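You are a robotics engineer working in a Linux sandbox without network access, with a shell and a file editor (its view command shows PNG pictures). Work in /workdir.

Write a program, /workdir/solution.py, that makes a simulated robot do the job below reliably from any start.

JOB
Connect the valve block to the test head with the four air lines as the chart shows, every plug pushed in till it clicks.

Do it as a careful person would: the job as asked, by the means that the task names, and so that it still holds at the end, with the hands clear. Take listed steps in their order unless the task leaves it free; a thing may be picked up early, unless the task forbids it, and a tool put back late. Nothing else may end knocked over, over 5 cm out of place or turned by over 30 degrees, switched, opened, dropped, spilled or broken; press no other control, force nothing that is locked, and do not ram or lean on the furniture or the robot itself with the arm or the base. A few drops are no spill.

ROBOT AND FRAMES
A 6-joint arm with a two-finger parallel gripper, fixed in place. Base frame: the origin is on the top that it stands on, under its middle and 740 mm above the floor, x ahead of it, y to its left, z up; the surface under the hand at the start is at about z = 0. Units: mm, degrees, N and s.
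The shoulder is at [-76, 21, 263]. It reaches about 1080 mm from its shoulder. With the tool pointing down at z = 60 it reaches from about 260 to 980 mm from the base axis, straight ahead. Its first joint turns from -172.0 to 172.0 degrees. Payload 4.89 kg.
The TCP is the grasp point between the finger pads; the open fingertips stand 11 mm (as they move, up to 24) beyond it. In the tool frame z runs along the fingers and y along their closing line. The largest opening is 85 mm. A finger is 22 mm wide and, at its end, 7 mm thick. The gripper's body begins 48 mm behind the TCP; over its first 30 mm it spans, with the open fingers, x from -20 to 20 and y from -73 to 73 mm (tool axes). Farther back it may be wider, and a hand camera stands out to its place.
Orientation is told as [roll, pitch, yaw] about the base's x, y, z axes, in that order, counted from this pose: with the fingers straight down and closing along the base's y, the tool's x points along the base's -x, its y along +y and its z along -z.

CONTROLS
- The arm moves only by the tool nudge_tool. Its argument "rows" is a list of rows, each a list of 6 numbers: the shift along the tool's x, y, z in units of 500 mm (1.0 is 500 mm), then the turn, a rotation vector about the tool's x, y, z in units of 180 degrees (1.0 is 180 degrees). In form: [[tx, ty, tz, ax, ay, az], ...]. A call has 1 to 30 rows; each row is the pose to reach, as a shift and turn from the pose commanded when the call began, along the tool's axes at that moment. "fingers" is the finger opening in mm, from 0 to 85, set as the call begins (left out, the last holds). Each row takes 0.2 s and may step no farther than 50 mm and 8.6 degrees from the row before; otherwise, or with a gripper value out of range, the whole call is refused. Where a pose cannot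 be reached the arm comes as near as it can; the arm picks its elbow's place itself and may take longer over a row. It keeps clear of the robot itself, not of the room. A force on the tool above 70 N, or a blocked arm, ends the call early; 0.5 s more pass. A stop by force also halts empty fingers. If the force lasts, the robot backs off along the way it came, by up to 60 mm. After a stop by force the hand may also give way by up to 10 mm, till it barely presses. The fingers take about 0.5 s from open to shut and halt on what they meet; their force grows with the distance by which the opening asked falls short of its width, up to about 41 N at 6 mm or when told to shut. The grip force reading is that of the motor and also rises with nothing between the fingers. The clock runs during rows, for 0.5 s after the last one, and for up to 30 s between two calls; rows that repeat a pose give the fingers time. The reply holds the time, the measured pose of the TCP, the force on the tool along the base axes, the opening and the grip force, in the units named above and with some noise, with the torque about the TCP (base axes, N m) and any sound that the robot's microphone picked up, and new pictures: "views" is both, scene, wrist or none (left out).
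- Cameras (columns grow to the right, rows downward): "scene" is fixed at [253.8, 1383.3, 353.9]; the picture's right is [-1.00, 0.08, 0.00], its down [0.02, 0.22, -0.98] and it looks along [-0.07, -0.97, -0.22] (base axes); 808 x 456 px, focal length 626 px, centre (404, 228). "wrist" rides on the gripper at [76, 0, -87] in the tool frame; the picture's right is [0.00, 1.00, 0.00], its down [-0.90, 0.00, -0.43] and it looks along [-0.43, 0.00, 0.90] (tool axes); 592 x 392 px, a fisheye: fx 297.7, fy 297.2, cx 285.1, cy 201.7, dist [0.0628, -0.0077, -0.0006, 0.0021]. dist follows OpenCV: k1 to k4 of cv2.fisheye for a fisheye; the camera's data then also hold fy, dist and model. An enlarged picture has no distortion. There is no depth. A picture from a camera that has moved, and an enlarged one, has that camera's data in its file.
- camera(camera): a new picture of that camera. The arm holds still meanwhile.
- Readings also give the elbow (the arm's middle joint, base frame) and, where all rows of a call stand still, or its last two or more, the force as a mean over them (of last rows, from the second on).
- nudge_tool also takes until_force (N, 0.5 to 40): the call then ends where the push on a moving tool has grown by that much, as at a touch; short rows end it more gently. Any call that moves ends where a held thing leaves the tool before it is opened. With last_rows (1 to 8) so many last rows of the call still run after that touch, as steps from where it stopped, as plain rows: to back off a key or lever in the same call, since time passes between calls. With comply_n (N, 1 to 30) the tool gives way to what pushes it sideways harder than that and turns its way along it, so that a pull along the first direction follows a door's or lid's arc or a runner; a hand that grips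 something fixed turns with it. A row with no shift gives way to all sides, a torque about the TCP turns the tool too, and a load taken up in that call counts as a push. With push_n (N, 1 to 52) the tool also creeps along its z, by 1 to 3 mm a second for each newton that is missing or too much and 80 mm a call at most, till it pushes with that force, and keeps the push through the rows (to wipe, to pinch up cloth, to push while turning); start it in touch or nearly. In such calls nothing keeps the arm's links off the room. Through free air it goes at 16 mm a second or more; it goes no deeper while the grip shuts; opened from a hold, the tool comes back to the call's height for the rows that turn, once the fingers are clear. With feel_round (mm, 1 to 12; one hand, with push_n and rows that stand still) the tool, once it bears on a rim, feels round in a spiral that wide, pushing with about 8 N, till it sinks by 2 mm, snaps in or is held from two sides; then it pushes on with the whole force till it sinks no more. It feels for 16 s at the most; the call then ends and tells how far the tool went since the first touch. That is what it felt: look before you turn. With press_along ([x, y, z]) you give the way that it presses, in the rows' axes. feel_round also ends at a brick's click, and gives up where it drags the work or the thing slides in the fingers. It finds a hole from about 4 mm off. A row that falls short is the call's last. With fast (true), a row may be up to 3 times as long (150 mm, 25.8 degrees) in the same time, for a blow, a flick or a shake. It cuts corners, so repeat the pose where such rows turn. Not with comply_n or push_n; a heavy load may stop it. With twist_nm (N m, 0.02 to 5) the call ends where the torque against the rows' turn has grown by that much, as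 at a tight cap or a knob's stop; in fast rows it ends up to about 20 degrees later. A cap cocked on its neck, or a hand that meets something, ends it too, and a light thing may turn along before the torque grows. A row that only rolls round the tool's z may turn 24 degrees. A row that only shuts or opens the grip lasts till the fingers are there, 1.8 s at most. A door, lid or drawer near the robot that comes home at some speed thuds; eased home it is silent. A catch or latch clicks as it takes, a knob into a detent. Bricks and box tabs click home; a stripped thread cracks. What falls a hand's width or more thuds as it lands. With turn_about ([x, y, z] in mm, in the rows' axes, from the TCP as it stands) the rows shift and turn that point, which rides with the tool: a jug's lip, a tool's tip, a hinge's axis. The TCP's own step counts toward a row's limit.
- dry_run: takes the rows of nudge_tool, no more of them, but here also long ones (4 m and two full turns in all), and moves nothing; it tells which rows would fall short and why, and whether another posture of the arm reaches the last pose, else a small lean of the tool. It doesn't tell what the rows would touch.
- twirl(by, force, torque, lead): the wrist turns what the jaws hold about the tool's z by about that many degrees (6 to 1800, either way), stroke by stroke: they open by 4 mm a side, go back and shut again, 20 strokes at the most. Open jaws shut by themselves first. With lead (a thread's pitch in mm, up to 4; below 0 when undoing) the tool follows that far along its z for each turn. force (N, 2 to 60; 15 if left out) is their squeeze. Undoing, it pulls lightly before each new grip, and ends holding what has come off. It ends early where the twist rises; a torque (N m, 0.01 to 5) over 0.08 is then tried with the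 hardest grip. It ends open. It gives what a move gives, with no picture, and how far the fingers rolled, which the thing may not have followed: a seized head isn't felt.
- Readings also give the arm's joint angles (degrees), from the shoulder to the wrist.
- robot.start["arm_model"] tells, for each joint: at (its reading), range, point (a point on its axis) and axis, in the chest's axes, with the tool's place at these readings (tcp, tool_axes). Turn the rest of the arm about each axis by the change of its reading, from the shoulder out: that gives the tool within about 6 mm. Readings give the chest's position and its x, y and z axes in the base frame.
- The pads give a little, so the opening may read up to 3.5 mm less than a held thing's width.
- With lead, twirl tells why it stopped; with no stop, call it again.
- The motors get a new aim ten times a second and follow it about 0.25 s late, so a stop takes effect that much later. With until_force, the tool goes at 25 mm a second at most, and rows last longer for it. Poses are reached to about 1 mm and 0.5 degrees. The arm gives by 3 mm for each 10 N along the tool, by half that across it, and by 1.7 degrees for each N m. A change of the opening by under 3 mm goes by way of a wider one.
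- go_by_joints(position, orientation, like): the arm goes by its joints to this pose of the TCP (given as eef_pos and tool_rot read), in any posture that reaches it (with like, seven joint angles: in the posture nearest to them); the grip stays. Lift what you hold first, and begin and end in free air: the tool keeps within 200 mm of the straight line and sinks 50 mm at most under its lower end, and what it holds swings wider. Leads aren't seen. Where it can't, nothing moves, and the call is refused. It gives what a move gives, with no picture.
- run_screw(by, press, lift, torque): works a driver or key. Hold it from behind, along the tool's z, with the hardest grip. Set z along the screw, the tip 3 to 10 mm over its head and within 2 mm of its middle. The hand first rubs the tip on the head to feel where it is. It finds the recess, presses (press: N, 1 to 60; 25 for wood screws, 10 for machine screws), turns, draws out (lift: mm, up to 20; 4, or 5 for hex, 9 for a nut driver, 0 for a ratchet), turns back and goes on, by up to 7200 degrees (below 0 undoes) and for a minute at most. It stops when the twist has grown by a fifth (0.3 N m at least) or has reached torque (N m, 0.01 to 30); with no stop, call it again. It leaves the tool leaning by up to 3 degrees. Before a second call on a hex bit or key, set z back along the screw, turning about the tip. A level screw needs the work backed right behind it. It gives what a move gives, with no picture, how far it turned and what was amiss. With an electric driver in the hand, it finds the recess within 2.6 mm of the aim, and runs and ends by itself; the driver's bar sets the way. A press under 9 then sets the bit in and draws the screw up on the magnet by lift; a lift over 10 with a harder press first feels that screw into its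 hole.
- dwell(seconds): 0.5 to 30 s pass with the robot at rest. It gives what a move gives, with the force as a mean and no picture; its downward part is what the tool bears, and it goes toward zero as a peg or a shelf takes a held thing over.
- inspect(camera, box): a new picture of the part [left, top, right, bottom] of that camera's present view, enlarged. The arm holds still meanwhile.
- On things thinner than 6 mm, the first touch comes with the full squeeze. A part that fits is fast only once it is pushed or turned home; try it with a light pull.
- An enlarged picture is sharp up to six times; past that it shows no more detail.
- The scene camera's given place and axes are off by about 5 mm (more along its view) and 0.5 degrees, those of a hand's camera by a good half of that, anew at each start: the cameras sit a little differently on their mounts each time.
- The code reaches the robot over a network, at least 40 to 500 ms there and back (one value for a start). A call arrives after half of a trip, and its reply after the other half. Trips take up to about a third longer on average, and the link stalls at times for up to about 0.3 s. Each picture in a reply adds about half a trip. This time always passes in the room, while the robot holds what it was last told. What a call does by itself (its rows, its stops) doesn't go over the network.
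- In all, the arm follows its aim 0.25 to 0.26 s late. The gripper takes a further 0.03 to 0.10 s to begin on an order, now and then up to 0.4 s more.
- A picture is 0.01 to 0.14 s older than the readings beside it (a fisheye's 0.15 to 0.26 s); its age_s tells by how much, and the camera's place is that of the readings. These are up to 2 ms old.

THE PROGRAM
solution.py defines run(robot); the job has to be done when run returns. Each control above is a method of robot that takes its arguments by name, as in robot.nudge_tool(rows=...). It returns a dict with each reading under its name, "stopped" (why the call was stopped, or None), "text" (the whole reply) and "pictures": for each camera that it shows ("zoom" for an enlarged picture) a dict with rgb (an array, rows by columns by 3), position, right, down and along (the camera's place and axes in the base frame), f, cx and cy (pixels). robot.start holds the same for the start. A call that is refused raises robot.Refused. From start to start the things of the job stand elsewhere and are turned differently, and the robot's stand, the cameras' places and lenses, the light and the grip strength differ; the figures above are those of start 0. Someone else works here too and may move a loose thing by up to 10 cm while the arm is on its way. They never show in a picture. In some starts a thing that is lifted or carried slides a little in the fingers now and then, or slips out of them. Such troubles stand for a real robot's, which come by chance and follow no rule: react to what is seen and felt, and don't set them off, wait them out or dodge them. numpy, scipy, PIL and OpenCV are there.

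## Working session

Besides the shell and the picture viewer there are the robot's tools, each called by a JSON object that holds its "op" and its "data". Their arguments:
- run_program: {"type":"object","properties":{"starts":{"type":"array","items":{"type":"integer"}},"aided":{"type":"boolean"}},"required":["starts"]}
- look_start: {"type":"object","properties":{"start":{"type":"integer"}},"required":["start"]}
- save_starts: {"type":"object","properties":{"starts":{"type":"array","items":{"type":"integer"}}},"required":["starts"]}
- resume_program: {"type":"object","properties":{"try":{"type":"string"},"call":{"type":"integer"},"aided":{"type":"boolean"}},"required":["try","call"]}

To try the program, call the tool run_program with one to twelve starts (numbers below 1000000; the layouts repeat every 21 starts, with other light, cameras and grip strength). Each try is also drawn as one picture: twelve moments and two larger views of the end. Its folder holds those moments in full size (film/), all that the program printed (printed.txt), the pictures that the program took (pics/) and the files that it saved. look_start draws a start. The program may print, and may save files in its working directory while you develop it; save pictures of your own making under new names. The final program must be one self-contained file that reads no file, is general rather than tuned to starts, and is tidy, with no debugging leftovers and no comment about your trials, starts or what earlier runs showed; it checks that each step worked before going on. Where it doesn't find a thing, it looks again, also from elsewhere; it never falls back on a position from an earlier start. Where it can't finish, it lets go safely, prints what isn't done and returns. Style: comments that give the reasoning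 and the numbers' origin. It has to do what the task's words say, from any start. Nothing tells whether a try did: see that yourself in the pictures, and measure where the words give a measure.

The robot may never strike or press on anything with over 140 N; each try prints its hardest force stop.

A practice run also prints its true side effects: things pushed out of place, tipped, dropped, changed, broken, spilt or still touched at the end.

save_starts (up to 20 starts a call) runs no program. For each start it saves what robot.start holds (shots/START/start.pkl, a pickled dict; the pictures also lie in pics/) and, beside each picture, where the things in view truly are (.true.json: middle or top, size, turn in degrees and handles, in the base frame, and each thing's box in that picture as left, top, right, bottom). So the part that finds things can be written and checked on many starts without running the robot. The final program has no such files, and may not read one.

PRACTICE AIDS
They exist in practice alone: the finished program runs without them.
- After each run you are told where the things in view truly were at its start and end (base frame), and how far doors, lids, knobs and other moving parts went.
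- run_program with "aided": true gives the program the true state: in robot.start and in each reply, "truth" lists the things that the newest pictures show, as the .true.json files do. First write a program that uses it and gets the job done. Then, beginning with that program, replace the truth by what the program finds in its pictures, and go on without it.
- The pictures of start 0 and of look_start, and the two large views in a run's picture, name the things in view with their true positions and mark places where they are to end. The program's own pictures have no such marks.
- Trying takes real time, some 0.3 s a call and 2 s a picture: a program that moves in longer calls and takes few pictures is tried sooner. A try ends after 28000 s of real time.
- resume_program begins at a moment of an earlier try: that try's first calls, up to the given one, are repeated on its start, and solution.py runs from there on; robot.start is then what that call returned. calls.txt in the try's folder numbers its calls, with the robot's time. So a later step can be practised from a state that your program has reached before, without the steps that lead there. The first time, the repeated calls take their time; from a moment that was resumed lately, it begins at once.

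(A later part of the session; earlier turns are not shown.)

```bash
cd /workdir; cat src/p4*.py src/p5*.py
```

```text
# ---------------------------------------------------------------- the chart

def bars_in(view):
    """For each colour the ends (left, right as seen upright) of its bar on the chart:
    a straight band with a dark box at either end."""
    image = balanced(view.rgb)
    grey, bars = image.mean(2), {}
    for colour, strength in colourfulness(image).items():
        labels, _ = ndimage.label(strength > 0.17)
        for k, box in enumerate(ndimage.find_objects(labels)):
            pixels = np.argwhere(labels[box] == k + 1)[:, ::-1] + (box[1].start, box[0].start)
            if len(pixels) < 150:
                continue
            middle = pixels.mean(0)
            variance, axes = np.linalg.eigh(np.cov((pixels - middle).T))
            width, length = np.sqrt(12 * variance)
            along = axes[:, 1] * np.sign(axes[:, 1] @ view.axes[:2] @ np.cross(view.axes[2], Z))
            ends = middle + 0.5 * length * np.array([-along, along])
            beyond = middle + 0.52 * length * np.array([-along, along])
            side = np.array([-along[1], along[0]]) * 1.1 * width
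            paper = sample(grey, middle + 0.4 * length * along + np.array([side, -side])).min()
            filled = len(pixels) / (width * length)
            if 8 < length / width < 30 and filled > 0.85 and sample(grey, beyond).max() < 0.65 * paper:
                bars[colour] = ends
    return bars


# The chart's print, measured from pictures: bars 226 mm long and 52 mm apart on a
# board that leans back to 62 degrees, a number left of each bar and a word right of it.
BAR_LENGTH, ROW_PITCH, LOWEST_ROW, CHART_SLOPE = 226.0, 52.0, 36.0, 62.0
CHART_BOX = np.array([[-195, 237, -15, 305, -220, 0]], float)
LABEL_Z = 62.0  # of the labels over the ports


def place_chart(view, bars):
    """The chart's origin and axes (right, up, out) and its colours from the bottom up;
    None if the bars don't make a chart."""
    order = sorted(bars, key=lambda colour: view.rays(bars[colour].mean(0))[2])
    seen = np.array([bars[colour] for colour in order])
    model = np.array([[(side * BAR_LENGTH / 2, LOWEST_ROW + row * ROW_PITCH, 0) for side in (-1, 1)]
                      for row in range(4)])

    def frame(x):
        return np.array([x[0], x[1], 0]), turn(Z, x[2]) @ turn(X, x[3])

    def misfit(x):
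        origin, axes = frame(x)
        return np.append(view.project(origin + model @ axes.T) - seen, x[3] - CHART_SLOPE)

    left, right = view.on_plane(seen[0], 35.0)
    fit = least_squares(misfit, [*(left + right)[:2] / 2, heading_of(right - left), CHART_SLOPE])
    origin, axes = frame(fit.x)
    return (origin, axes, order) if np.abs(fit.fun[:-1]).max() * view.pixel_size(origin) < 6 else None


def likeness(chart_view, middle, axes, half_width, label_views, port):
    """How well the print at `middle` on the chart matches the label over this port."""
    best = -1.0
    place = np.array([PORT_X[port], 0, LABEL_Z])
    for view in label_views:
        if view.inside(view.project(place), 25):
            label = view.patch(place, X, Z, (18.5, 8.5), 0.4)[0].min(2)
            for scale in np.arange(2.2, 3.1, 0.1):  # the chart's print is so much larger
                half = (min(half_width / scale, 16.4), 5.6)
                print_ = chart_view.patch(middle, axes[:, 0], axes[:, 1], np.multiply(half, scale), 0.4 * scale)
                best = max(best, cv2.matchTemplate(label, print_[0].min(2), cv2.TM_CCOEFF_NORMED).max())
    return best


def match_chart(view, chart, label_views):
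    """For each colour its two ports (valve, head), or None if the reading is in doubt.
    The chart is compared with the blocks' own labels, which are in the same type."""
    origin, axes, order = chart
    ports = []
    for x, half_width, block in ((-137.5, 21, range(4)), (159.0, 41, range(4, 8))):
        score = np.array([[likeness(view, origin + axes @ (x, LOWEST_ROW + row * ROW_PITCH, 0), axes,
                                    half_width, label_views, port) for port in block] for row in range(4)])
        rows, picks = linear_sum_assignment(-score)
        # A line may hang over one label; three clear matches settle the fourth.
        if np.sum((score[rows, picks] > 0.8) & (score.argmax(1) == picks)) < 3:
            return None
        ports.append([block[k] for k in picks])
    return dict(zip(order, zip(*ports)))


def read_chart(arm, room, label_views):
    """The chart stands left of the blocks and behind them; it is looked for there
    first, then farther round."""
    for place, target in (((-40, -200, 330), (-220, 160, 130)), ((-80, -240, 380), (-260, 140, 130)),
                          ((0, -240, 380), (-100, 200, 130)), ((100, -240, 400), (150, 250, 130))):
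        heading = heading_of(np.subtract(target, place))
        wide = room.look_from(room.around(np.array(place)), target, (heading, heading - 15, heading + 15))
        bars = {} if wide is None else bars_in(wide)
        if len(bars) < 4:
            continue
        ends = np.concatenate(list(bars.values()))
        view = arm.view(arm.zoom("wrist", arm.picture, ends, 0.55 * np.ptp(ends[:, 0]), 50))
        bars = bars_in(view)
        chart = place_chart(view, bars) if len(bars) == 4 else None
        wiring = None if chart is None else match_chart(view, chart, label_views)
        if wiring is not None:
            room.chart = (chart[0], chart[1], CHART_BOX)
            return wiring
    raise Trouble("the chart can't be read")


# ---------------------------------------------------------------- finding the lines

# A line, measured from pictures: a 7 mm hose with a plug at each end.  Along a plug's
# axis, from the middle of its coloured body: steel ferrule, body, steel stem.
HOSE_RADIUS, FERRULE_RADIUS, BODY_RADIUS, STEM_RADIUS = 3.5, 5.0, 7.0, 3.2
FERRULE_END, BODY_HALF, STEM_END = -21.0, 13.0, 26.0
LINE_LENGTH = 545.0  # between the middles of the two bodies
# Parts of the blocks in the lines' colours (rings, jaws, supply hose; plate, buttons; brass).
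LOOKALIKES = {
    "blue": np.array([[x - 11, x + 11, -1, 1, PORT_Z - 11, PORT_Z + 11] for x in PORT_X]
                     + [[342, 426, 6, 56, 128, 168], [45, 75, 55, 100, 0, 50]], float),
    "red": np.array([[220, 362, 3, 57, 73, 88], [-8, 128, 17, 29, 95, 100]], float),
    "yellow": np.array([[-64, -22, 15, 41, 29, 53], [275, 309, 13, 48, 161, 180], [268, 314, 8, 52, 118, 138]], float),
    "green": np.zeros((0, 6))}
CHART_BARS = np.array([[-125, 125, LOWEST_ROW - 18, LOWEST_ROW + 3 * ROW_PITCH + 18, -1, 1]])


def ray_depth(origin, rays, boxes):
    """How far each ray runs before it meets one of the boxes."""
    depth = np.full(rays.shape[:-1], np.inf, np.float32)
    inverse = (1 / np.where(np.abs(rays) < 1e-6, 1e-6, rays)).astype(np.float32)
    for box in boxes:
        a, b = ((side - origin).astype(np.float32) * inverse for side in (box[::2], box[1::2]))
        near, far = np.minimum(a, b).max(-1), np.maximum(a, b).min(-1)
        depth = np.where((near < far) & (near > 0), np.minimum(depth, near), depth)
    return depth


class Sight:
    """A view of the hand's camera, sorted into the four colours."""

    def __init__(self, view, room, pose, gap):
        self.view = view
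        origin, axes, box = room.chart
        self.cover, self.ridge, self.miss, self.radius = {}, {}, {}, {}
        strength = colourfulness(cv2.GaussianBlur(balanced(view.rgb), (0, 0), 0.6))
        for colour, value in strength.items():
            strong = value[value > 0.2]
            full = np.clip(np.median(strong), 0.3, 0.6) if len(strong) > 30 else 0.4
            self.cover[colour] = np.clip(value / full, 0, 1)
            inside = ndimage.distance_transform_edt(self.cover[colour] > 0.5)
            smooth = cv2.GaussianBlur(inside, (0, 0), 0.8)
            ridge = (inside > 0) & (smooth > ndimage.maximum_filter(smooth, 3) - 0.3)
            rays = view.rays(np.argwhere(ridge)[:, ::-1])
            ridge[ridge] = np.isinf(np.minimum(ray_depth(view.pos, rays, LOOKALIKES[colour]),
                                               ray_depth((view.pos - origin) @ axes, rays @ axes, CHART_BARS)))
            self.ridge[colour] = np.argwhere(ridge)[:, ::-1].astype(float)
            self.radius[colour] = ndimage.maximum_filter(inside, 3)[ridge] - 0.5
            self.miss[colour] = ndimage.distance_transform_edt(~ridge) if ridge.any() else inside + 99
        self.coloured = sum(self.cover.values())
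        # How far the camera sees before the hand or a fixed thing is in the way.
        columns, rows = np.meshgrid(*(np.arange(1, n, 4) for n in view.size))
        rays, arm, (p, R) = view.rays(np.dstack([columns, rows])), room.arm, pose
        parts = [ray_depth(view.pos, rays, BLOCKS),
                 ray_depth(arm.to_base(view.pos), rays @ arm.axes.T, STAND),
                 ray_depth((view.pos - p) @ R, rays @ R, hand_boxes(gap)[:9] + (-3, 3) * 3),
                 ray_depth((view.pos - origin) @ axes, rays @ axes, box)]
        depth = np.minimum(np.min(parts, 0), 5000)
        self.depth = cv2.resize(depth, tuple(view.size), interpolation=cv2.INTER_NEAREST)

    def sees(self, points, pixels):
        return self.view.inside(pixels, 2) & (norm(points - self.view.pos) < sample(self.depth, pixels, 0) + 12)


def cloud(sights, colour, room):
    """Points on the middle of a line, with its radius there.

    Each pixel on the middle of a band of this colour is followed along its ray to the
    height where the other views have such a band too.  Where the views can't tell,
    the line is taken to lie on the table."""
    heights = np.concatenate([np.arange(HOSE_RADIUS, 20, 1.5), np.arange(21, 185, 3.0), np.arange(-90, 0, 3.0)])
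    found = []
    for sight in sights:
        view, pixels = sight.view, sight.ridge[colour]
        rays = view.rays(pixels)
        keep = np.flatnonzero(rays[:, 2] < -0.35)[::max(1, len(pixels) // 900)]
        pixels, rays, radius = pixels[keep], rays[keep], sight.radius[colour][keep]
        length = (heights - view.pos[2]) / rays[:, 2:]
        points = view.pos + rays[:, None] * length[..., None]
        cost = np.tile(0.35 * (heights > 8) + 0.35 * (heights > 15) + 0.7 * (heights < 0) + 0.004 * np.abs(heights),
                       (len(pixels), 1))
        cost[(length < 40) | ((heights < 0) & (points[..., 1] > TABLE_FRONT))] = np.inf
        cost[length > sample(sight.depth, pixels, 0)[:, None] + 25] = np.inf
        agree, deny = np.zeros(cost.shape), np.zeros(cost.shape)
        for other in sights:
            if other is not sight:
                at = other.view.project(points)
                miss = np.maximum(sample(other.miss[colour], at) - 0.4, 0) * other.view.pixel_size(points)
                covered = sample(other.coloured, at, 0) > 0.4
                seen = other.sees(points, at)
                cost += np.where(seen, np.minimum(miss, np.where(covered, 2.5, 6)), 2.5)
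                agree += seen & (miss < 2.5)
                deny += seen & ~covered & (miss > 5)
        best = (np.arange(len(pixels)), cost.argmin(1))
        points = points[best]
        good = np.isfinite(cost[best]) & (deny[best] == 0) & ((agree[best] > 0) | (best[1] == 0))
        good &= (room.distance(points) > -3.0) & (norm(points - (150, -60, 0)) < 750)
        found.append(np.column_stack([points, radius * view.pixel_size(points), agree[best]])[good])
    return np.concatenate(found)


class Passing:
    """How rays pass an axis: how far beside it, and where along it."""

    def __init__(self, origins, rays, middle, axis):
        start = origins - middle
        self.ahead, self.cos = start @ axis, rays @ axis
        self.sin = np.sqrt(np.maximum(1 - self.cos ** 2, 1e-4))
        self.along = (self.ahead - self.cos * (start * rays).sum(-1)) / self.sin ** 2
        self.beside = np.abs((start * (rays @ np.cross(axis, np.eye(3)))).sum(-1)) / self.sin

    def outside(self, rear, front, radius):
        """By how much (mm) each ray misses this round piece on the axis; below 0 for a hit."""
        bulge = np.abs(self.cos) * np.sqrt(np.maximum(radius ** 2 - self.beside ** 2, 0))
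        beyond = (np.abs(self.along - (rear + front) / 2) - (front - rear) / 2) * self.sin - bulge
        return np.maximum(self.beside - radius, beyond)


def drawn_plug(origins, rays, middle, axis, blur):
    """How much of each ray's pixel the coloured parts of a plug and its hose would cover."""
    passing = Passing(origins, rays, middle, axis)
    hose, ferrule, body, stem = (0.5 - 0.5 * np.tanh(passing.outside(*part) / blur) for part in (
        (FERRULE_END - 15, FERRULE_END, HOSE_RADIUS), (FERRULE_END, -BODY_HALF, FERRULE_RADIUS),
        (-BODY_HALF, BODY_HALF, BODY_RADIUS), (BODY_HALF, STEM_END, STEM_RADIUS)))
    body = body * (1 - ferrule * (passing.ahead < -BODY_HALF)) * (1 - stem * (passing.ahead > BODY_HALF))
    return np.maximum(body, hose * (1 - ferrule * (passing.ahead > FERRULE_END)))


@dataclasses.dataclass
class Plug:
    middle: np.ndarray  # of the body
    axis: np.ndarray  # toward the stem
    misfit: float = 0.0  # the share of its outline's area that the pictures contradict
    views: int = 0
    roll: float = 0.0  # about its axis, which only matters to a hand that holds it

    @property
    def frame(self):
        angles = [heading_of(self.axis), -pitch_of(self.axis), self.roll]
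        return Rotation.from_euler("ZYX", angles, degrees=True).as_matrix()

    def balls(self):
        return np.array([[*(self.middle + at * self.axis), radius] for at, radius in (
            (-17, FERRULE_RADIUS), (-9, BODY_RADIUS), (-3, BODY_RADIUS), (3, BODY_RADIUS), (9, BODY_RADIUS),
            (17, STEM_RADIUS), (23, STEM_RADIUS))])

    def settled(self):
        """Pictures tell height and pitch to about 1 mm and 1 degree; a plug that is within
        a few of these of lying flat on the table does so."""
        if abs(self.middle[2] - BODY_RADIUS) > 3 or self.middle[1] < TABLE_FRONT:
            return self
        pitch = pitch_of(self.axis)
        axis = direction(heading_of(self.axis), pitch * (abs(pitch) > 3.5))
        height = np.clip(self.middle[2], BODY_RADIUS, BODY_RADIUS + 25 * abs(axis[2]))
        return dataclasses.replace(self, middle=np.append(self.middle[:2], height), axis=axis)


def fit_plug(sights, colour, middle, axis):
    """The plug near this guess whose outline best fits all the views; None if unseen."""
    x = np.array([*middle, heading_of(axis), pitch_of(axis)])
    for soft in (1.5, 0.5):
        areas = []
        for sight in sights:
            view, size = sight.view, sight.view.pixel_size(x[:3])
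            at = view.project(x[:3])
            ticks = np.arange(-24, 24.1, max(size, 1.2)) / size
            pixels = at + np.stack(np.meshgrid(ticks, ticks), -1).reshape(-1, 2)
            pixels = pixels[norm(pixels - at) * size < 24]
            cover = sample(sight.cover[colour], pixels)
            free = sight.sees(x[:3], pixels) & (sample(sight.coloured, pixels) - cover < 0.3)
            if free[norm(pixels - at) * size < 13].mean() > 0.5:
                rays = view.rays(pixels[free])
                areas.append((view.pos + 0 * rays, rays, cover[free], np.full(len(rays), np.hypot(1.2 * size, soft))))
        if not areas:
            return None
        (origins, rays, seen, blur), guess = map(np.concatenate, zip(*areas)), x

        def drawn(x):
            return drawn_plug(origins, rays, x[:3], direction(*x[3:]), blur)

        # The weak pull toward the guess settles what a single view leaves open.
        x = least_squares(lambda x: np.append(drawn(x) - seen, (x - guess) * (0.02, 0.02, 0.1, 0.005, 0.03)), x,
                          x_scale=(1, 1, 1, 4, 4), loss="soft_l1", f_scale=0.3, max_nfev=12, ftol=2e-3).x
    model = drawn(x)
    return Plug(x[:3], direction(*x[3:]), np.sum(np.abs(model - seen) > 0.5) / max(model.sum(), 1), len(areas))


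def clusters(points, link):
    """The indices of each group of points that hang together by links this long."""
    if not len(points):
        return []
    pairs = cKDTree(points).query_pairs(link, output_type="ndarray")
    graph = coo_matrix((np.ones(len(pairs)), pairs.T), (len(points),) * 2)
    count, labels = connected_components(graph, directed=False)
    return [np.flatnonzero(labels == k) for k in range(count)]


def thinned(points, step):
    """The points averaged in cells of this size."""
    _, cell = np.unique(np.round(points / step), axis=0, return_inverse=True)
    return np.column_stack([np.bincount(cell.ravel(), c) for c in points.T]) / np.bincount(cell.ravel())[:, None]


class Line:
    """One line as some views show it: points along it and its plugs."""

    def __init__(self, sights, colour, room, near=None):
        self.colour, self.points, self.plugs = colour, np.zeros((0, 3)), []
        found = cloud(sights, colour, room)
        # Chance matches are specks, while a line is long; crossings and ferrules leave gaps.
        for link, least in ((9.0, 2.5), (45.0, 40.0)):
            keep = [k for k in clusters(found[:, :3], link) if len(k) > 3 and norm(np.ptp(found[k, :3], axis=0)) > least]
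            if not keep:
                return
            found = found[np.concatenate(keep)]
        self.points = thinned(found[:, :3], 3.0)
        thick = found[found[:, 3] > 5.0, :3]
        for k in sorted(clusters(thick, 12.0), key=len, reverse=True)[:5]:
            middle = np.median(thick[k], 0)
            d = norm(self.points - middle)
            hose = self.points[(d > 18) & (d < 42)]
            if len(k) < 3 or (near is not None and norm(middle - near) > 130):
                continue
            if not len(hose) or any(norm(middle - plug.middle) < 22 for plug in self.plugs):
                continue
            # Its own hose may also pass by the plug: try each piece as the one that enters it.
            fits = [fit_plug(sights, colour, middle, unit(middle - hose[j].mean(0))) for j in clusters(hose, 12.0)[:3]]
            fits = [plug for plug in fits if plug is not None and plug.misfit < 0.25 and plug.views > 1]
            fits = [plug for plug in fits if all(norm(plug.middle - other.middle) > 12 for other in self.plugs)]
            self.plugs += sorted(fits, key=lambda plug: plug.misfit)[:1]
        self.plugs = [plug.settled() for plug in sorted(self.plugs, key=lambda plug: plug.misfit)[:2]]

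    def balls(self, but=None):
        """The line as balls (x, y, z, radius); `but` leaves out a plug and the hose just behind it."""
        points = self.points
        for plug in self.plugs:
            local = (points - plug.middle) @ plug.frame
            aside = norm(local[:, 1:] * (1, 0.35)) > 8 - 0.2 * np.minimum(local[:, 0] - FERRULE_END, 0)
            points = points[aside | (local[:, 0] < (-45 if plug is but else FERRULE_END)) | (local[:, 0] > STEM_END)]
        hose = np.column_stack([points, np.full(len(points), HOSE_RADIUS)])
        return np.concatenate([hose] + [plug.balls() for plug in self.plugs if plug is not but])

    def course(self, start, end=None):
        """Points every 10 mm along the line, from `start` at one of its ends to the other.
        Where that end isn't known, the hose is taken to run straight on out of sight."""
        points = np.vstack([start, self.points] + ([] if end is None else [end]))
        d = norm(points[:, None] - points)
        # Gaps are bridged, but at a price that makes the way keep to the hose.
        cost, previous = dijkstra(np.maximum(d, d * d / 14), indices=0, return_predecessors=True)
        length = np.zeros(len(points))
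        for k in np.argsort(cost)[1:]:
            length[k] = length[previous[k]] + d[k, previous[k]]
        way = [len(points) - 1 if end is not None else np.where(length < LINE_LENGTH + 30, length, 0).argmax()]
        while way[-1]:
            way.append(previous[way[-1]])
        points, at = points[way[::-1]], length[way[::-1]]
        if end is None and at[-1] < LINE_LENGTH:
            onward = unit(points[-1] - points[np.searchsorted(at, at[-1] - 50)]) * (1, 1, 0)
            points, at = np.vstack([points, points[-1] + (LINE_LENGTH - at[-1]) * onward]), np.append(at, LINE_LENGTH)
        return np.column_stack([np.interp(np.linspace(0, at[-1], 56), at, c) for c in points.T])

    def lies_on(self, other):
        """The places where this line passes over the other one: there it is the higher."""
        if not len(self.points) or not len(other.points):
            return []
        gap = cKDTree(other.points[:, :2]).query(self.points[:, :2])[0]
        places = []
        for k in clusters(self.points[gap < 7], 15.0):
            mine = self.points[gap < 7][k]
            near = [line.points[norm(line.points[:, None, :2] - mine[:, :2]).min(1) < 14] for line in (self, other)]
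            if near[0][:, 2].mean() > near[1][:, 2].mean() + 1.0:
                places.append(mine.mean(0))
        return places

    def piece(self, place):
        """The middle and direction of the hose near this place, as a Plug; None if it isn't plain."""
        for reach in (16, 14):
            points = self.points[norm(self.points - place) < reach]
            if len(points) < 5:
                return None
            place = points.mean(0)
        _, spread, axes = np.linalg.svd(points - place)
        if spread[1] > 0.45 * spread[0]:
            return None
        if place[2] < HOSE_RADIUS + 2.5 and abs(axes[0, 2]) < 0.25 and place[1] > TABLE_FRONT:
            return Plug(np.append(place[:2], HOSE_RADIUS), direction(heading_of(axes[0])))
        return Plug(place, axes[0])


def slip_seen(view, colour, plug):
    """How far a held plug that points at the ports is from where it is thought to be, by
    its body's front edge; None if no such edge is near.  The picture shows the shift
    across its line of sight only: returns its size and direction."""
    front = plug.middle + BODY_HALF * plug.axis
    across = unit(np.cross(X, front - view.pos))
    # Look 4.5 mm to both sides of the stem, where the outline is 5.4 mm off the axis.
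    edge = front + 5.4 * Z * np.sign(across[2])
    step = 0.25
    shifts = np.arange(-12, 12, step)
    points = edge + shifts[:, None, None] * across + np.outer((-4.5, -4, 4, 4.5), X)
    strength = sample(colourfulness(balanced(view.rgb))[colour], view.project(points)).mean(1)
    level = ndimage.minimum_filter1d(strength, 8).max()
    inside = np.flatnonzero(ndimage.minimum_filter1d(strength, 8) > 0.7 * level)[:1]
    beyond = [k for k in np.flatnonzero(strength < 0.4 * level) if level > 0.15 and k > inside[0]]
    return (shifts[beyond[0]] - step / 2, across) if beyond else None
```

```bash
cd /workdir; cat src/p6*.py
```

```text
# ---------------------------------------------------------------- where to grip

# Depths of a stem's tip in its port: lined up in front of it, and pushed home.
LINED_UP, HOME = -22.0, STEM_END - BODY_HALF
CARRY_HEIGHT = 75.0  # of a carried plug: over the lines that are plugged in
PLUG_WIDTH, HOSE_WIDTH, RELEASE = 2 * BODY_RADIUS, 2 * HOSE_RADIUS, 26.0


def at_depth(port, depth, lift=0.0, roll=0.0):
    """A plug in line with the port, its tip this far inside it."""
    return Plug(PORTS[port] + (depth - STEM_END) * Y + lift * Z, Y, roll=roll)


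def in_mouth(plug, port):
    """Whether the plug's stem sticks in this port, home or not."""
    off = plug.middle + STEM_END * plug.axis - PORTS[port]
    return norm(off[::2]) < 10 and off[1] > -2 and plug.axis[1] > 0.8


def hold(reverse, lean, depth=6.0, front=BODY_HALF - 3.0):
    """The hand's pose in the frame of a plug.

    The fingers lean toward the stem, which keeps the hand off the blocks.  Their
    lowest corner is `depth` under the axis (1 mm over the table) and their foremost
    one `front` ahead of the middle (3 mm off the block, once the plug is home).  With
    `reverse` the camera is over the stem rather than the hose; that takes a half turn
    off the last joint."""
    sin, cos = np.sin(np.radians(lean)), np.cos(np.radians(lean))
    p = np.array([front - TIP * sin - HALF_PAD * cos, 0, TIP * cos + HALF_PAD * abs(sin) - depth])
    return p, hand(180, -lean) if reverse else hand(0, lean)


def holding(plug, grip):
    frame = plug.frame
    return plug.middle + frame @ grip[0], frame @ grip[1]


def backed_off(pose, by):
    return pose[0] - by * pose[1][:, 2], pose[1]


def raised(pose, by):
    return pose[0] + by * Z, pose[1]


def finger_room(pose, balls, width):
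    """The best (room, opening, sideways shift) for putting the fingers round a thing of
    this width among these balls.  What lies between the fingers would be gripped too."""
    p, R = pose
    local = (balls[:, :3] - p) @ R
    near = norm(local[:, :2]) < np.maximum(50, 45 - local[:, 2])
    choices = []
    for play, shift in ((6, 0), (4, 0), (4, 2), (4, -2), (2.5, 0), (2.5, 1), (2.5, -1)):
        opening = width + 2 * play
        boxes = hand_boxes(opening)
        boxes[:6:2, 2] = -opening / 2
        room = np.min(box_distance(local[near] - shift * Y, boxes) - balls[near, 3], initial=12.0)
        choices.append((min(room, 2.0) + 0.25 * (play - abs(shift)), room, opening, shift))
    return max(choices)[1:]


def towed(course, held, shifts, spins, tied):
    """Where a line comes to lie if it is gripped at course[held], moved by each of these
    shifts, turned by each of these angles and let go: 15 points along it for each move.

    The hose is a springy rod that rubs on the table, except near the fingers, which lift
    it.  Its stiffness outweighs friction over about 80 mm.  Each step of the move is
    the least sum of bending and rubbing, found by reweighted least squares."""
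    n, moves = 15, len(shifts)
    at = np.linspace(0, len(course) - 1, n)
    start = np.interp(at, np.arange(len(course)), course[:, 0] + 1j * course[:, 1])
    lengths, pivot = np.abs(np.diff(start)), course[held, 0] + 1j * course[held, 1]
    pinned = np.argsort(np.abs(at - held))[:2]
    # The unknowns are the first point's x and y and the links' headings.
    x = np.tile([start[0].real, start[0].imag, *np.unwrap(np.angle(np.diff(start)))], (moves, 1))
    bend = np.diff(np.eye(n + 1)[2:], axis=0)
    stiffness = 80.0 ** 3 / (LINE_LENGTH / (n - 1)) ** 2 * bend.T @ bend
    friction = np.array([2.5] + [1] * (n - 2) + [2.5])  # plugs are heavier than hose
    points, slid = np.tile(start, (moves, 1)), np.full((moves, n), 8.0)
    for t in (*np.linspace(0, 1, 8)[1:], None, None):
        aims, fixed = points.copy(), np.zeros(n, bool)
        fixed[-2:] = tied
        if t is not None:
            fixed[pinned] = True
            aims[:, pinned] = (pivot + t * (shifts @ (1, 1j, 0)))[:, None] + np.outer(
                np.exp(1j * np.radians(t * spins)), start[pinned] - pivot)
        rubbing = friction * np.where((t is not None) & (np.abs(at - held) < 11), 0.02, 1)
        for _ in range(3):
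            links = lengths * np.exp(1j * x[:, 2:])
            slopes = np.concatenate([np.broadcast_to([1, 1j], (moves, n, 2)),
                                     1j * links[:, None] * np.tri(n, n - 1, -1)], 2)
            weighed = slopes.conj().swapaxes(1, 2) * np.where(fixed, 30.0, rubbing / slid)[:, None]
            x += np.linalg.solve((weighed @ slopes).real + stiffness,
                                 (weighed @ (aims - points)[..., None]).real - stiffness @ x[..., None])[..., 0]
            points = np.cumsum(np.column_stack([x[:, :2] @ (1, 1j), lengths * np.exp(1j * x[:, 2:])]), 1)
            slid = np.maximum(np.abs(points - aims), 0.7)
    return np.stack([points.real, points.imag, np.full(points.shape, BODY_RADIUS)], -1)


@dataclasses.dataclass
class Task:
    """One end of a line and the port that it has to go into."""
    line: Line
    port: int
    plug: Plug  # None if it isn't seen
    course: np.ndarray  # of the line, from this end
    tied: bool  # whether the other end is plugged in


@dataclasses.dataclass
class Tow:
    """A way to bring a plug into the open."""
    thing: Plug  # what is gripped: a piece of hose, or the plug itself
    width: float
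    balls: np.ndarray  # what lies round it
    lift: float
    shift: np.ndarray = None
    spin: float = 0.0


@dataclasses.dataclass
class Pick:
    """A way to pick something up and take it somewhere."""
    grip: tuple  # the hand's pose in the frame of what it holds
    pose: tuple  # of the hand, as it grips
    opening: float
    room: float  # between the fingers and other lines
    path: list = None  # of the hand from there on


class Planner:
    def __init__(self, room):
        self.room, self.arm = room, room.arm
        self.grips = [self.grips_for(port) for port in range(8)]

    def fits(self, port, grip, roll):
        """Whether hand and wrist stay clear of the blocks on the way into this port, even
        if a plug that slides in the fingers lets them go 4 mm too far."""
        p, R = holding(at_depth(port, HOME, roll=roll), grip)
        body = hand_points(RELEASE)[hand_points(RELEASE)[:, 2] < -15]
        return (self.room.clearance(p, R, RELEASE) > 1 and self.room.distance(p + 4 * Y + body @ R.T).min() > 5
                and self.room.clearance(*backed_off((p, R), 45), RELEASE) > 5
                and all(self.room.clearance(*holding(at_depth(port, -30, lift, roll), grip), 14) > 5
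                        for lift in (0, CARRY_HEIGHT - PORT_Z)))

    def grips_for(self, port):
        """(grip, roll) for this port, the most upright first: of either kind, the most
        upright one that fits and one that leans 10 degrees more."""
        found = []
        for reverse, lean, roll in sorted(itertools.product((False, True), range(18, 43, 4), (0, 12, -12, 24, -24)),
                                          key=lambda c: 6 * c[0] + c[1] + 0.5 * abs(c[2])):
            leans = [other for kind, other, _ in found if kind == reverse]
            if (not leans or (len(leans) == 1 and lean >= leans[0] + 10)) and self.fits(port, hold(reverse, lean), roll):
                found.append((reverse, lean, roll))
        return [(hold(reverse, lean), roll) for reverse, lean, roll in found]

    def reach(self, thing, grip, balls, width, least):
        """The pick of a plug or a piece of hose with this grip; None if the hand can't get
        there, or if the fingers would have less than `least` room."""
        pose = holding(thing, grip)
        if self.arm.solve(*pose) is None:
            return None
        room, opening, shift = finger_room(pose, balls, width)
        over = box_distance(pose[0] + hand_points(14) @ pose[1].T, TABLE).min()
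        if room < least or over < -1.5:
            return None
        pose = raised((pose[0] + shift * pose[1][:, 1], pose[1]), max(0.5 - over, 0))
        if any(self.room.clearance(*at, opening) < 1 for at in (pose, backed_off(pose, 35), raised(pose, 25))):
            return None
        return Pick(grip, pose, opening, room)

    def turnable(self, pick, end, spin):
        """Whether the joints let the hand go from the pick to the pose `end`, turning by `spin`."""
        return self.arm.joints_allow([pick.pose] + self.arm.route(raised(pick.pose, 25), end, 0, 0, spin))

    def carry(self, pick, colour, end, spin, lift):
        """The path that lifts what was picked and takes it to the hand's pose `end`."""
        p, R = pick.grip
        load = (np.array([[STEM_END, 0, 0], [0, 0, -BODY_RADIUS]]) - p) @ R
        for height in (lift, 25):
            up = raised(pick.pose, height)
            for path in self.room.ways(up, end, 14, spin, (colour, load)):
                return [up] + path
        return None

    def to_port(self, task, plug, balls, least, with_path=True):
        """The ways to pick this plug up and line it up with its port.  With the line's
        other end plugged in, the plug has to turn the way that leaves a plain U."""
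        port, heading = task.port, heading_of(plug.axis)
        spin = wrap(90 - heading) if not task.tied else 90 - (heading % 360 if port < 4 else heading)
        for grip, roll in self.grips[port]:
            lined_up = holding(at_depth(port, LINED_UP, roll=roll), grip)
            if in_mouth(plug, port):
                pick = self.reach(dataclasses.replace(plug, roll=roll), grip, balls, PLUG_WIDTH, least - 2)
                if pick is not None:
                    yield dataclasses.replace(pick, path=[(pick.pose[0] - 16 * Y, pick.pose[1]), lined_up])
                continue
            pick = self.reach(plug, grip, balls, PLUG_WIDTH, least)
            over = holding(at_depth(port, -30, CARRY_HEIGHT - PORT_Z, roll), grip)
            if pick is None or not self.turnable(pick, over, spin):
                continue
            if with_path:
                pick.path = self.carry(pick, task.line.colour, over, spin, max(CARRY_HEIGHT - plug.middle[2], 35))
                if pick.path is None:
                    continue
                pick.path += [raised(lined_up, 12), lined_up]
            yield pick

    def tow_picks(self, tow, least):
        """The ways to grip what is to be towed.  A plug can also be held by its upper half
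        alone: then the fingers end just over any hoses that lie against it."""
        upright, is_plug = -pitch_of(tow.thing.axis), tow.width == PLUG_WIDTH
        depth = 6.0 if is_plug or tow.thing.middle[2] > 18 else 3.0
        choices = [(lean, depth, least) for lean in dict.fromkeys((round(upright / 2), round(upright), 22, -22))]
        for (lean, depth, least), reverse in itertools.product(choices + [(0, 1.0, least - 2)] * is_plug, (False, True)):
            grip = hold(reverse, lean, depth, HALF_PAD + 8 * np.sin(np.radians(lean)))
            pick = self.reach(tow.thing, grip, tow.balls, tow.width, least)
            if pick is not None:
                yield pick

    def to_drop(self, tow, picks, colour, with_path=True):
        """Those of the picks with which the thing can be put down again, just over other lines."""
        goal = Plug((tow.thing.middle + tow.shift) * (1, 1, 0) + 19 * Z, direction(heading_of(tow.thing.axis) + tow.spin))
        for pick in picks:
            down = holding(goal, pick.grip)
            over = raised(down, max(22, 0.6 * tow.lift))
            if (self.room.clearance(*down, RELEASE) < 8 or finger_room(down, self.room.balls(but=colour), 14)[0] < 0
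                    or not self.turnable(pick, over, tow.spin)):
                continue
            path = self.carry(pick, colour, over, tow.spin, tow.lift) if with_path else []
            if path is not None:
                yield dataclasses.replace(pick, path=path + [down])

    def openness(self, places, others=()):
        """How far plugs at these places are from the nearest thing that hinders a grip:
        the hand's half width from the blocks, the table's edges, the ends of the arm's
        reach, other lines.  More than 40 mm is of no further use."""
        x, y = places[..., 0], places[..., 1]
        radius = norm((places - self.arm.from_base(self.arm.kinematics.shoulder))[..., :2])
        d = [self.room.distance(places + 90 * Z) - 55, self.room.distance(places + 150 * Z) - 55,
             self.room.distance(places) - 25, y - TABLE_FRONT - 10, x - TABLE_LEFT - 20,
             0.3 * np.abs(x - 175) - y - 40, radius - 290, 900 - radius]
        if len(others):
            d.append(cKDTree(others[:, :2]).query(places[..., :2])[0])
        return np.minimum(np.min(d, 0), 40)

    def tow_spots(self, task, least):
        """(place along the course, tow, picks) for the three spots nearest to the plug
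        where the line can be gripped, and for the farthest one."""
        line, course, spots = task.line, task.course, []
        others, whole = self.room.balls(but=line.colour), line.balls()
        for k in (0, *range(5, 45 if task.tied else 52, 2)):
            thing = line.piece(course[k]) if k else task.plug
            if thing is None or abs(pitch_of(thing.axis)) > 50 or (spots and k < spots[-1][0] + 4):
                continue
            if k:
                own = whole[norm(whole[:, :3] - course[k - 4:k + 5, None]).min(0) > 9]
            # An end that lies over the blocks or hangs off the table needs more lift.
            top = course[:k + 1 if task.tied else None, 2]
            lift = max(35 if top.min() > -5 else 70, top.max() + 30 - thing.middle[2])
            tow = Tow(thing, HOSE_WIDTH if k else PLUG_WIDTH, np.concatenate([others, own if k else line.balls(but=thing)]), lift)
            picks = list(self.tow_picks(tow, least))
            if picks:
                spots.append((k, tow, picks))
        return spots[:3] + spots[3:][-1:]

    def tows(self, task, least, chance):
        """(tow, pick) for moves that promise to leave the plug where it can be picked,
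        the best first.  chance(n) gives n numbers that are added to their scores."""
        course, colour = task.course, task.line.colour
        others = self.room.balls(but=colour)
        moves = np.array([(length, heading, spin) for length in (0, 45, 80, 125, 180, 250)
                          for heading in range(0, 360, 20 if length else 360) for spin in (0, -30, 30, -60, 60)])
        options = []
        for k, tow, picks in self.tow_spots(task, least):
            shifts = np.array([length * direction(heading) for length, heading, _ in moves])
            goals = (tow.thing.middle + shifts) * (1, 1, 0) + BODY_RADIUS * Z
            fine = (self.openness(goals) > -10) & (goals[:, 1] > np.clip(course[k, 1], TABLE_FRONT + 30, TABLE_FRONT + 70))
            if task.tied:  # the plug and the bend behind it take up some of the length
                fine &= norm(goals - course[-1] + 50 * Y) < LINE_LENGTH - 10 * k - 85
            if not fine.any():
                continue
            shifts, spins = shifts[fine], moves[fine, 2]
            after = towed(course, k, shifts, spins, task.tied)
            # A free plug is best; a free piece of hose near it at least allows a better tow.
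            gain = (self.openness(after, others) - np.append(0, 30 + 4 * np.arange(14))).max(1)
            # The line pushes others ahead of it, and one that falls off the table is lost.
            edge = np.minimum(after[..., 1] - TABLE_FRONT - 25, after[..., 0] - TABLE_LEFT)
            risk = 0.2 * np.maximum(25 - edge, 0).sum(1) + 5 * (self.room.distance(after[:, :-2]) < 0).sum(1)
            score = gain - risk - 0.4 * k - 0.05 * norm(shifts) - 0.1 * np.abs(spins) + chance(len(spins))
            options += [(score[j], dataclasses.replace(tow, shift=shifts[j], spin=spins[j]), picks, after[j])
                        for j in np.argsort(-score)[:15]]
        options.sort(key=lambda option: -option[0])
        for sure in (True, False):  # a tow that gets the plug only part of the way comes second
            for score, tow, picks, after in options:
                plug = Plug(after[0], unit(after[0] - after[1]))
                if sure and (score < options[0][0] - 25 or not any(self.to_port(task, plug, others, 1.0, False))):
                    continue
                for pick in itertools.islice(self.to_drop(tow, picks, colour, False), 1):
                    tow.after, tow.score, tow.sure = after, score, sure  # DEV
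                    yield tow, pick
```

```bash
cd /workdir; cat src/p7*.py; cat dev/x_v2.py
```

```text
# ---------------------------------------------------------------- the job

PORT_NAMES = ([f"valve port {k}" for k in range(1, 5)]
              + [f"the head's {place} port" for place in ("first", "second", "third", "fourth")])
# Camera places and aims that show the bench in front of the blocks and behind them,
# and others for a line that those don't show.
SURVEY = (((-40, -250, 380), (-40, -100, 0)), ((150, 20, 400), (150, -10, 0)), ((340, -250, 380), (340, -100, 0)))
FARTHER = (((400, -420, 330), (480, -200, 0)), ((100, -400, 330), (100, -250, 0)),
           ((-200, -300, 330), (-280, -150, 0)), ((200, 170, 380), (200, 170, 0)))
# A port draws in a stem that is up to 1.6 mm off.  The fingers centre a plug sideways,
# so after a miss its height is the first thing to doubt.  Offsets (x, z) to try:
SEARCH = ((0, 0), (0, -2.2), (0, 2.2), (0, -4.4), (0, 4.4), (2, 0), (-2, 0), (2, -2.2), (-2, -2.2), (2, 2.2), (-2, 2.2))
MOST_STEPS = 60


class Job:
    def __init__(self, robot):
        self.arm = Arm(robot)
        self.room = Room(self.arm)
        self.planner = None
        self.wiring = {}  # colour: (valve port, head port)
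        self.seated = set()  # ports whose plug has clicked and is still home
        self.lines = {}
        self.efforts = [0] * 8  # steps taken for each port
        self.misses = [0] * 8  # failed grips and pushes since its line was last moved
        self.random = np.random.default_rng(0)

    def prepare(self):
        bench = find_bench(self.arm)
        if bench is None:
            raise Trouble("the ports aren't in the fixed camera's view")
        labels = measure_bench(self.arm, self.room, bench)
        self.wiring = read_chart(self.arm, self.room, labels)
        self.planner = Planner(self.room)

    # ---- looking

    def sight(self, places, target, headings):
        view = self.room.look_from(places, target, headings)
        return [] if view is None else [Sight(view, self.room, self.arm.pose, 85)]

    def sights_of(self, target, headings):
        """Two views from near by, far enough apart to tell heights."""
        sights, ahead, side = [], direction(headings[0]), direction(headings[0] + 90)
        side = side * np.sign((self.arm.p - target) @ side + 1e-6)
        for sign in (1, -1):
            places = [target + height * (Z + sign * across * side - back * ahead) for height in (190, 260, 340)
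                      for across, back in ((0.3, 0.15), (0.05, 0.15), (0.55, 0.15), (0.3, 0.6), (-0.2, 0.6))]
            places = [p for p in places if all(norm(unit(p - target) - unit(s.view.pos - target)) > 0.33 for s in sights)]
            sights += self.sight(places, target, headings)
        return sights

    def ends(self, line):
        """The line's known ends as (place, plug): those that are plugged in first, with no
        plug, then the loose plugs.  Failing these, the farthest point of its hose."""
        homes = [at_depth(port, HOME).middle for port in self.wiring[line.colour] if port in self.seated]
        plugs = [plug for plug in line.plugs if all(norm(plug.middle - home) > 20 for home in homes)]
        ends = [(home, None) for home in homes] + [(plug.middle, plug) for plug in plugs]
        return ends or [(line.points[norm(line.points - line.points.mean(0)).argmax()], None)]

    def survey(self):
        """Find all lines.  Where a plug is missing, look at the place where its hose ends."""
        sights = []
        for stations in (SURVEY[::1 if self.arm.p[0] < 150 else -1], FARTHER):
            for place, target in stations:
                place = place + self.random.uniform(-20, 20, 3)  # what one survey misses, the next may see
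                sights += self.sight(self.room.around(place), target, (90, 270))
            self.note_lines([Line(sights, colour, self.room) for colour in COLOURS])
            if len(self.lines) == 4:
                break
        for colour, line in list(self.lines.items()):
            ends = self.ends(line)
            if len(ends) == 1:
                end = line.course(ends[0][0])[-2]
                more = self.sights_of(np.append(end[:2], max(end[2], 0)), (90, 270, 180, 0))
                self.note_lines([Line(sights + more, colour, self.room)])

    def note_lines(self, lines):
        self.lines.update({line.colour: line for line in lines})
        self.lines = {colour: line for colour, line in self.lines.items() if len(line.points)}
        self.room.lines = {colour: line.balls() for colour, line in self.lines.items()}

    def look_closely(self, colour, thing, width, balls, heading):
        """A plug or a piece of hose measured from near by, and what lies round it; None if
        it isn't there any more."""
        sights = self.sights_of(thing.middle, (heading, heading + 40, heading - 40))
        if len(sights) < 2:
            return None
        close = {c: Line(sights, c, self.room, near=thing.middle) for c in COLOURS}
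        if width == PLUG_WIDTH:
            found = next((plug for plug in close[colour].plugs if norm(plug.middle - thing.middle) < 15), None)
        else:
            found = close.pop(colour).piece(thing.middle)
        if found is None:
            return None
        if width == HOSE_WIDTH:
            found.axis *= np.sign(found.axis @ thing.axis)
        # What the survey showed still counts, less its error of about 2 mm.
        return found, np.concatenate([balls - (0, 0, 0, 2)] + [line.balls(but=found) for line in close.values()])

    def check_ports(self):
        """Look at the plugs that have clicked, and strike off any that are no longer home."""
        self.arm.heard.clear()
        for block in (range(4), range(4, 8)):
            doubtful = self.seated.intersection(block)
            for headings in ((90, 60, 120), (140, 40, 180)):
                sights = self.sights_of(PORTS[block].mean(0) - 30 * Y, headings) if doubtful else []
                for colour, ports in self.wiring.items():
                    for port in doubtful.intersection(ports):
                        home = at_depth(port, HOME)
                        plug = fit_plug(sights, colour, home.middle, home.axis)
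                        seen = plug is not None and plug.misfit < 0.3
                        empty = any(ring_near(sight.view, PORTS[port], X) is not None for sight in sights)
                        # Pictures tell a plug's depth to about a mm; one that is loose stands 3 mm out or more.
                        if home.middle[1] - plug.middle[1] > 3 if seen else empty:
                            print(f"the {colour} plug has come out of {PORT_NAMES[port]}")
                            self.seated.remove(port)
                        if seen or empty:
                            doubtful.remove(port)

    # ---- choosing

    def balls_round(self, task):
        return np.concatenate([self.room.balls(but=task.line.colour), task.line.balls(but=task.plug)])

    def least_room(self, task):
        """Fingers that brush a hose push it aside, but after a miss they are given more room."""
        return -0.5 + 1.5 * min(self.misses[task.port], 2)

    def rough_pick(self, task):
        """A pick that looks possible in the survey's pictures, or None."""
        if task.plug is None or self.misses[task.port] >= 3:
            return None
        return next(self.planner.to_port(task, task.plug, self.balls_round(task), self.least_room(task) - 1, False), None)

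    def tasks(self):
        """What could be done next, the most pressing first.

        A loose line is easily pushed off the table by the others, so all lines are tied
        to the head before any valve end goes in, those near the front edge first.  The
        head comes first as a hose pushes its free end along, and the room is on the left."""
        tasks = []
        for colour, line in self.lines.items():
            ports = [port for port in self.wiring[colour] if port not in self.seated]
            ends = self.ends(line)[:2]
            course = line.course(*(place for place, _ in ends))
            sides = [(ends[1][1] if len(ends) == 2 else None, course[::-1]), (ends[0][1], course)][:len(ports)]
            sides.sort(key=lambda side: 2 * side[1][0, 0] - side[1][5, 0])
            for port, (plug, course) in zip(ports, sides):
                task = Task(line, port, plug, course, len(ports) == 1)
                cost = 30 * self.efforts[port] + 50 * (self.rough_pick(task) is None)
                if task.tied:
                    cost += 300
                else:
                    cost += min(course[:, 1].min() - TABLE_FRONT, 110) + 150 * (port < 4)
                # A line that lies on this one would be dragged along.
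                cost += 30 * sum(any(norm(place - course[0]) < 200 for place in other.lies_on(line))
                                 for other in self.lines.values() if other is not line)
                # Hoses run from the ports toward the other block: they cover what lies there.
                cost += 0.15 * abs(PORT_X[port] - 175) - 30 * (-20 < course[0, 0] < 350 and course[0, 1] > -170)
                tasks.append((cost, task))
        return [task for _, task in sorted(tasks, key=lambda pair: pair[0])]

    # ---- handling

    def grip(self, picks, width):
        """Grip by the first of these picks that the arm can get to.  Returns the pick; False
        if the fingers don't get hold of a thing this wide; None if the arm gets to none."""
        arm = self.arm
        for pick in picks:
            way = self.room.way_to(backed_off(pick.pose, 35), pick.opening)
            if way is None or not arm.robot_allows(way + [pick.pose] + pick.path):
                continue
            if arm.follow(way, fingers=pick.opening) and arm.go(*backed_off(pick.pose, 17)):
                arm.go(*pick.pose, step=5.0, until_force=5)
                if norm(arm.p - pick.pose[0]) < 2.5:
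                    arm.go(fingers=0, hold=2)
                    if self.holds(width):
                        return pick
            self.let_go(pick.opening)
            return False
        return None

    def holds(self, width):
        return width - 3.5 < self.arm.gap < width + 1.5

    def let_go(self, opening=RELEASE):
        self.arm.go(fingers=max(opening, self.arm.gap), hold=2)
        self.arm.go(*backed_off(self.arm.pose, 45))

    def tip_in_hand(self, colour, plug, port):
        """The place of the held plug's tip in the tool's axes, from a picture of it in front
        of its port; `plug` tells how it was gripped.  None if no plug of this colour is there."""
        arm = self.arm
        view = arm.look()
        held = Plug(arm.p + arm.R @ plug.middle, arm.R @ plug.axis)
        pixels = view.project([held.middle - 25 * Y, PORTS[port], held.middle + 12 * X, held.middle - 12 * X])
        seen = slip_seen(arm.view(arm.zoom("wrist", arm.picture, pixels, 12, 100)), colour, held)
        if seen is None:
            return None
        # The shaded edge reads 0.9 mm short, give or take 0.6.  A plug slides along its
        # axis (some 4 mm) more readily than it sits too high or low (1.5 mm).
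        slip, across = seen[0] + 0.9, seen[1]
        share = across * (0, 4.0 ** 2, 1.5 ** 2)
        return plug.middle + STEM_END * plug.axis + (abs(slip) > 1.5) * slip * share / (share @ across) @ arm.R

    def push_in(self, port, tip, R):
        """Push the held plug into its port; True once it has clicked.  `tip` is its tip in
        the tool's axes, R the hand's orientation."""
        arm = self.arm

        def place(depth):
            return PORTS[port] + aside + depth * Y - R @ tip

        def depth():
            return (arm.p + arm.R @ tip)[1]

        def push(force):
            """The arm gives by about 3 mm, so it aims that much beyond home."""
            heard = len(arm.heard)
            arm.go(place(HOME + 4), R, step=1.0, until_force=force, hold=2)
            return any("snap" in sound for sound in arm.heard[heard:])

        aside = np.zeros(3)
        arm.go(place(-9), R)
        for x, z in SEARCH:
            aside = x * X + z * Z
            if not (arm.go(place(-3), R, step=10.0) and self.holds(PLUG_WIDTH)):
                break
            # The latch takes 9 to 13 N; over 20 N the plug slides in the fingers.
            if push(13) or (depth() > 2 and push(20)):
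                return True
            if depth() > 7:  # it has slid back, and the fingers meet the block first: take it farther back
                arm.go(arm.p - 1.0 * Y, R)
                arm.go(fingers=PLUG_WIDTH + 5, hold=2)
                arm.go(arm.p - 5 * Y, R)
                arm.go(fingers=0, hold=2)
                if self.holds(PLUG_WIDTH) and push(20):
                    return True
                break
            arm.go(place(-5), R, step=5.0)
        arm.go(place(LINED_UP), R, step=10.0)
        return False

    def connect(self, task):
        """Pick the plug up and push it in; None if it turns out that it can't be gripped."""
        arm, colour, port = self.arm, task.line.colour, task.port
        pick = self.rough_pick(task)
        if pick is None:
            return None
        seen = self.look_closely(colour, task.plug, PLUG_WIDTH, self.balls_round(task), hand_angles(pick.pose[1])[0])
        pick = seen and self.grip(self.planner.to_port(task, *seen, self.least_room(task)), PLUG_WIDTH)
        if not pick:
            return None if seen and pick is None else False
        # The fingers centre the plug between them.
        plug = Plug((seen[0].middle - arm.p) @ arm.R * (1, 0, 1), unit(seen[0].axis @ arm.R * (1, 0, 1)))
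        if arm.follow(pick.path, step=20.0):
            tip = self.tip_in_hand(colour, plug, port)
            if tip is not None and self.push_in(port, tip, pick.path[-1][1]):
                self.seated.add(port)
                print(f"the {colour} plug has clicked into {PORT_NAMES[port]}")
            elif self.holds(PLUG_WIDTH):  # let go here, the hose would spring away
                arm.follow(pick.path[::-1] + [raised(pick.pose, 10)], step=20.0)
        self.let_go()
        return port in self.seated

    def tow(self, task):
        """Bring a plug into the open; None if no way is found.  The more steps it has taken
        already, the more freely the way is chosen."""
        colour, least, tried = task.line.colour, self.least_room(task), []
        freedom = 6.0 * max(self.efforts[task.port] - 1, 0)
        for tow, pick in self.planner.tows(task, least + 0.5, lambda n: freedom * self.random.random(n)):
            if len(tried) >= 3:
                break
            if any(tow.thing is thing for thing in tried) or not any(self.planner.to_drop(tow, [pick], colour)):
                continue
            tried.append(tow.thing)
            seen = self.look_closely(colour, tow.thing, tow.width, tow.balls, hand_angles(pick.pose[1])[0])
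            if seen is None:
                continue
            self.dev_tow(task, tow)  # DEV
            tow = dataclasses.replace(tow, thing=seen[0], balls=seen[1])
            pick = self.grip(self.planner.to_drop(tow, self.planner.tow_picks(tow, least), colour), tow.width)
            if pick:
                # Seated plugs come out at 9 N, so the tow ends where the hose snags.
                if not self.arm.follow(pick.path, step=20.0, until_force=9) and self.holds(tow.width):
                    self.arm.go(*raised(pick.pose, 12), step=20.0, until_force=9)
                self.let_go(pick.opening)
                print(f"the {colour} line has been moved to free its plug")
            if pick is not None:
                return bool(pick)
        return None

    def step(self):
        """Work on the most pressing task that can be worked on; False if there is none."""
        for task in self.tasks():
            done = self.connect(task)
            if done is None:
                done = self.tow(task)
                if done:
                    self.misses[task.port] = 0
            self.efforts[task.port] += 1
            self.misses[task.port] += done is False
            if done is not None:
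                return True
        return False

    def work(self):
        idle = 0
        for _ in range(MOST_STEPS):
            # A plug that comes out pops.
            if len(self.seated) == 8 or any("pop" in sound for sound in self.arm.heard):
                self.check_ports()
            if len(self.seated) == 8:
                return
            self.survey()
            if any(len(self.ends(line)) > 2 for line in self.lines.values()):
                self.check_ports()
            idle = 0 if self.step() else idle + 1
            if idle >= 4:
                raise Trouble("no plug is left that can be gripped")
        raise Trouble("too many steps have failed")

    def withdraw(self):
        """Let go of whatever is held, and leave the hand high over the bench."""
        if self.arm.gap < RELEASE:
            self.let_go()
        if self.arm.p[2] < 150:
            self.arm.go(self.arm.p + (150 - self.arm.p[2]) * Z)

    def report(self):
        if not self.wiring:
            print("not done: no line is connected")
        for colour, ports in self.wiring.items():
            for port in set(ports) - self.seated:
                print(f"not done: the {colour} line isn't in {PORT_NAMES[port]}")
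        if len(self.seated) == 8:
            print("all four lines are connected as the chart shows")


def run(robot):
    job = Job(robot)
    try:
        job.prepare()
        job.work()
    except (Trouble, robot.Refused) as trouble:
        print(f"stopped: {trouble}")
    job.withdraw()
    job.report()


import pickle, time
LOG = []
_Job = dict(vars(Job))
_take = Arm.take


def P(v):
    return "(" + " ".join(f"{a:.0f}" for a in v) + ")"


def take(self, reply):
    _take(self, reply)
    self.calls = getattr(self, "calls", 0) + 1
    if getattr(self, "verbose", None) is not None:
        self.verbose.append((self.p, self.R, self.force, self.gap, reply.get("heard"), self.stopped))
    elif reply.get("heard") or self.stopped:
        print("     t", round(reply["t"]), "heard", reply.get("heard"), "stop", str(self.stopped)[:60], "F", P(self.force), "at", P(self.p), "gap", self.gap)


Arm.take = take


def survey(self):
    _Job["survey"](self)
    LOG.append(dict(kind="survey", t=self.arm.reply["t"], seated=set(self.seated), lines={c: (l.points, [(p.middle, p.axis) for p in l.plugs]) for c, l in self.lines.items()}))
    pickle.dump(LOG, open("log.pkl", "wb"))


def connect(self, task):
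    LOG.append(dict(kind="connect", colour=task.line.colour, port=task.port, course=task.course))
    t = self.arm.reply["t"]
    r = _Job["connect"](self, task)
    LOG[-1]["result"] = r
    if r is not None or self.arm.reply["t"] > t:
        print(f"  t{t:.0f} connect", task.line.colour, task.port, P(task.plug.middle), round(heading_of(task.plug.axis)), "->", r)
    return r


def tow(self, task):
    t = self.arm.reply["t"]
    r = _Job["tow"](self, task)
    print(f"  t{t:.0f} tow", task.line.colour, task.port, P(task.course[0]), "seen" if task.plug else "unseen", "->", r)
    return r


def dev_tow(self, task, tow):
    LOG.append(dict(kind="tow", colour=task.line.colour, course=task.course, at=tow.thing.middle, shift=tow.shift, spin=tow.spin, after=tow.after, tied=task.tied))
    print("     by", P(tow.thing.middle), "w", tow.width, "shift", P(tow.shift[:2]), tow.spin, "lift", round(tow.lift), "score", round(tow.score), tow.sure)


def grip(self, picks, width):
    seen = []
    def each():
        for p in picks:
            seen.append(p)
            yield p
    r = _Job["grip"](self, each(), width)
    if not r:
        print("     grip ->", r, len(seen), [(round(hand_angles(p.grip[1])[1]), round(p.room, 1), p.opening) for p in seen[-1:]])
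    self.last_pick = r
    return r


def holds(self, width):
    r = _Job["holds"](self, width)
    if not r:
        print("     gap", self.arm.gap, "for", width)
    return r


def look_closely(self, *a):
    r = _Job["look_closely"](self, *a)
    if r is None:
        print("     close look failed", a[0], P(a[1].middle), "t", round(self.arm.reply["t"]))
    return r


def tip_in_hand(self, colour, plug, port):
    r = _Job["tip_in_hand"](self, colour, plug, port)
    self.slip = None if r is None else (self.arm.R @ (r - plug.middle - STEM_END * plug.axis)).round(1)[1:].tolist()
    if r is None:
        print("     no plug seen in hand t", round(self.arm.reply["t"]))
    return r


def push_in(self, port, tip, R):
    arm = self.arm
    arm.verbose = []
    r = _Job["push_in"](self, port, tip, R)
    log, arm.verbose = arm.verbose, None
    out = [f"[{' '.join(f'{a:.1f}' for a in p + Rr @ tip - PORTS[port])} F{-F[1]:.0f}{' ' + str(h) if h else ''}]" for p, Rr, F, g, h, st in log if (p + Rr @ tip)[1] > -2 or st or h]
    print("     lean", round(hand_angles(self.last_pick.grip[1])[1]), "room", round(self.last_pick.room, 1), "slip", self.slip, *out)
    return r


for f in (survey, connect, tow, dev_tow, grip, holds, look_closely, tip_in_hand, push_in):
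    setattr(Job, f.__name__, f)
MOST_STEPS = 22
_print = print


def print(*a):
    if not str(a[0]).startswith("the ") or "come out" in a[0]:
        _print(*a)


_run = run


def run(robot):
    _prepare = Job.prepare
    def prepare(self):
        _prepare(self)
        print("bench", self.arm.origin.round(1), heading_of(self.arm.axes[:, 0]).round(2), self.arm.camera_error.round(2), {c[0]: tuple(map(int, p)) for c, p in self.wiring.items()})
        LOG.append(dict(kind="bench", origin=self.arm.origin, axes=self.arm.axes, err=self.arm.camera_error, chart=self.room.chart, wiring=self.wiring, start={k: v for k, v in robot.start.items() if k != "pictures"}))
    Job.prepare = prepare
    try:
        _run(robot)
    finally:
        pickle.dump(LOG, open("log.pkl", "wb"))
```

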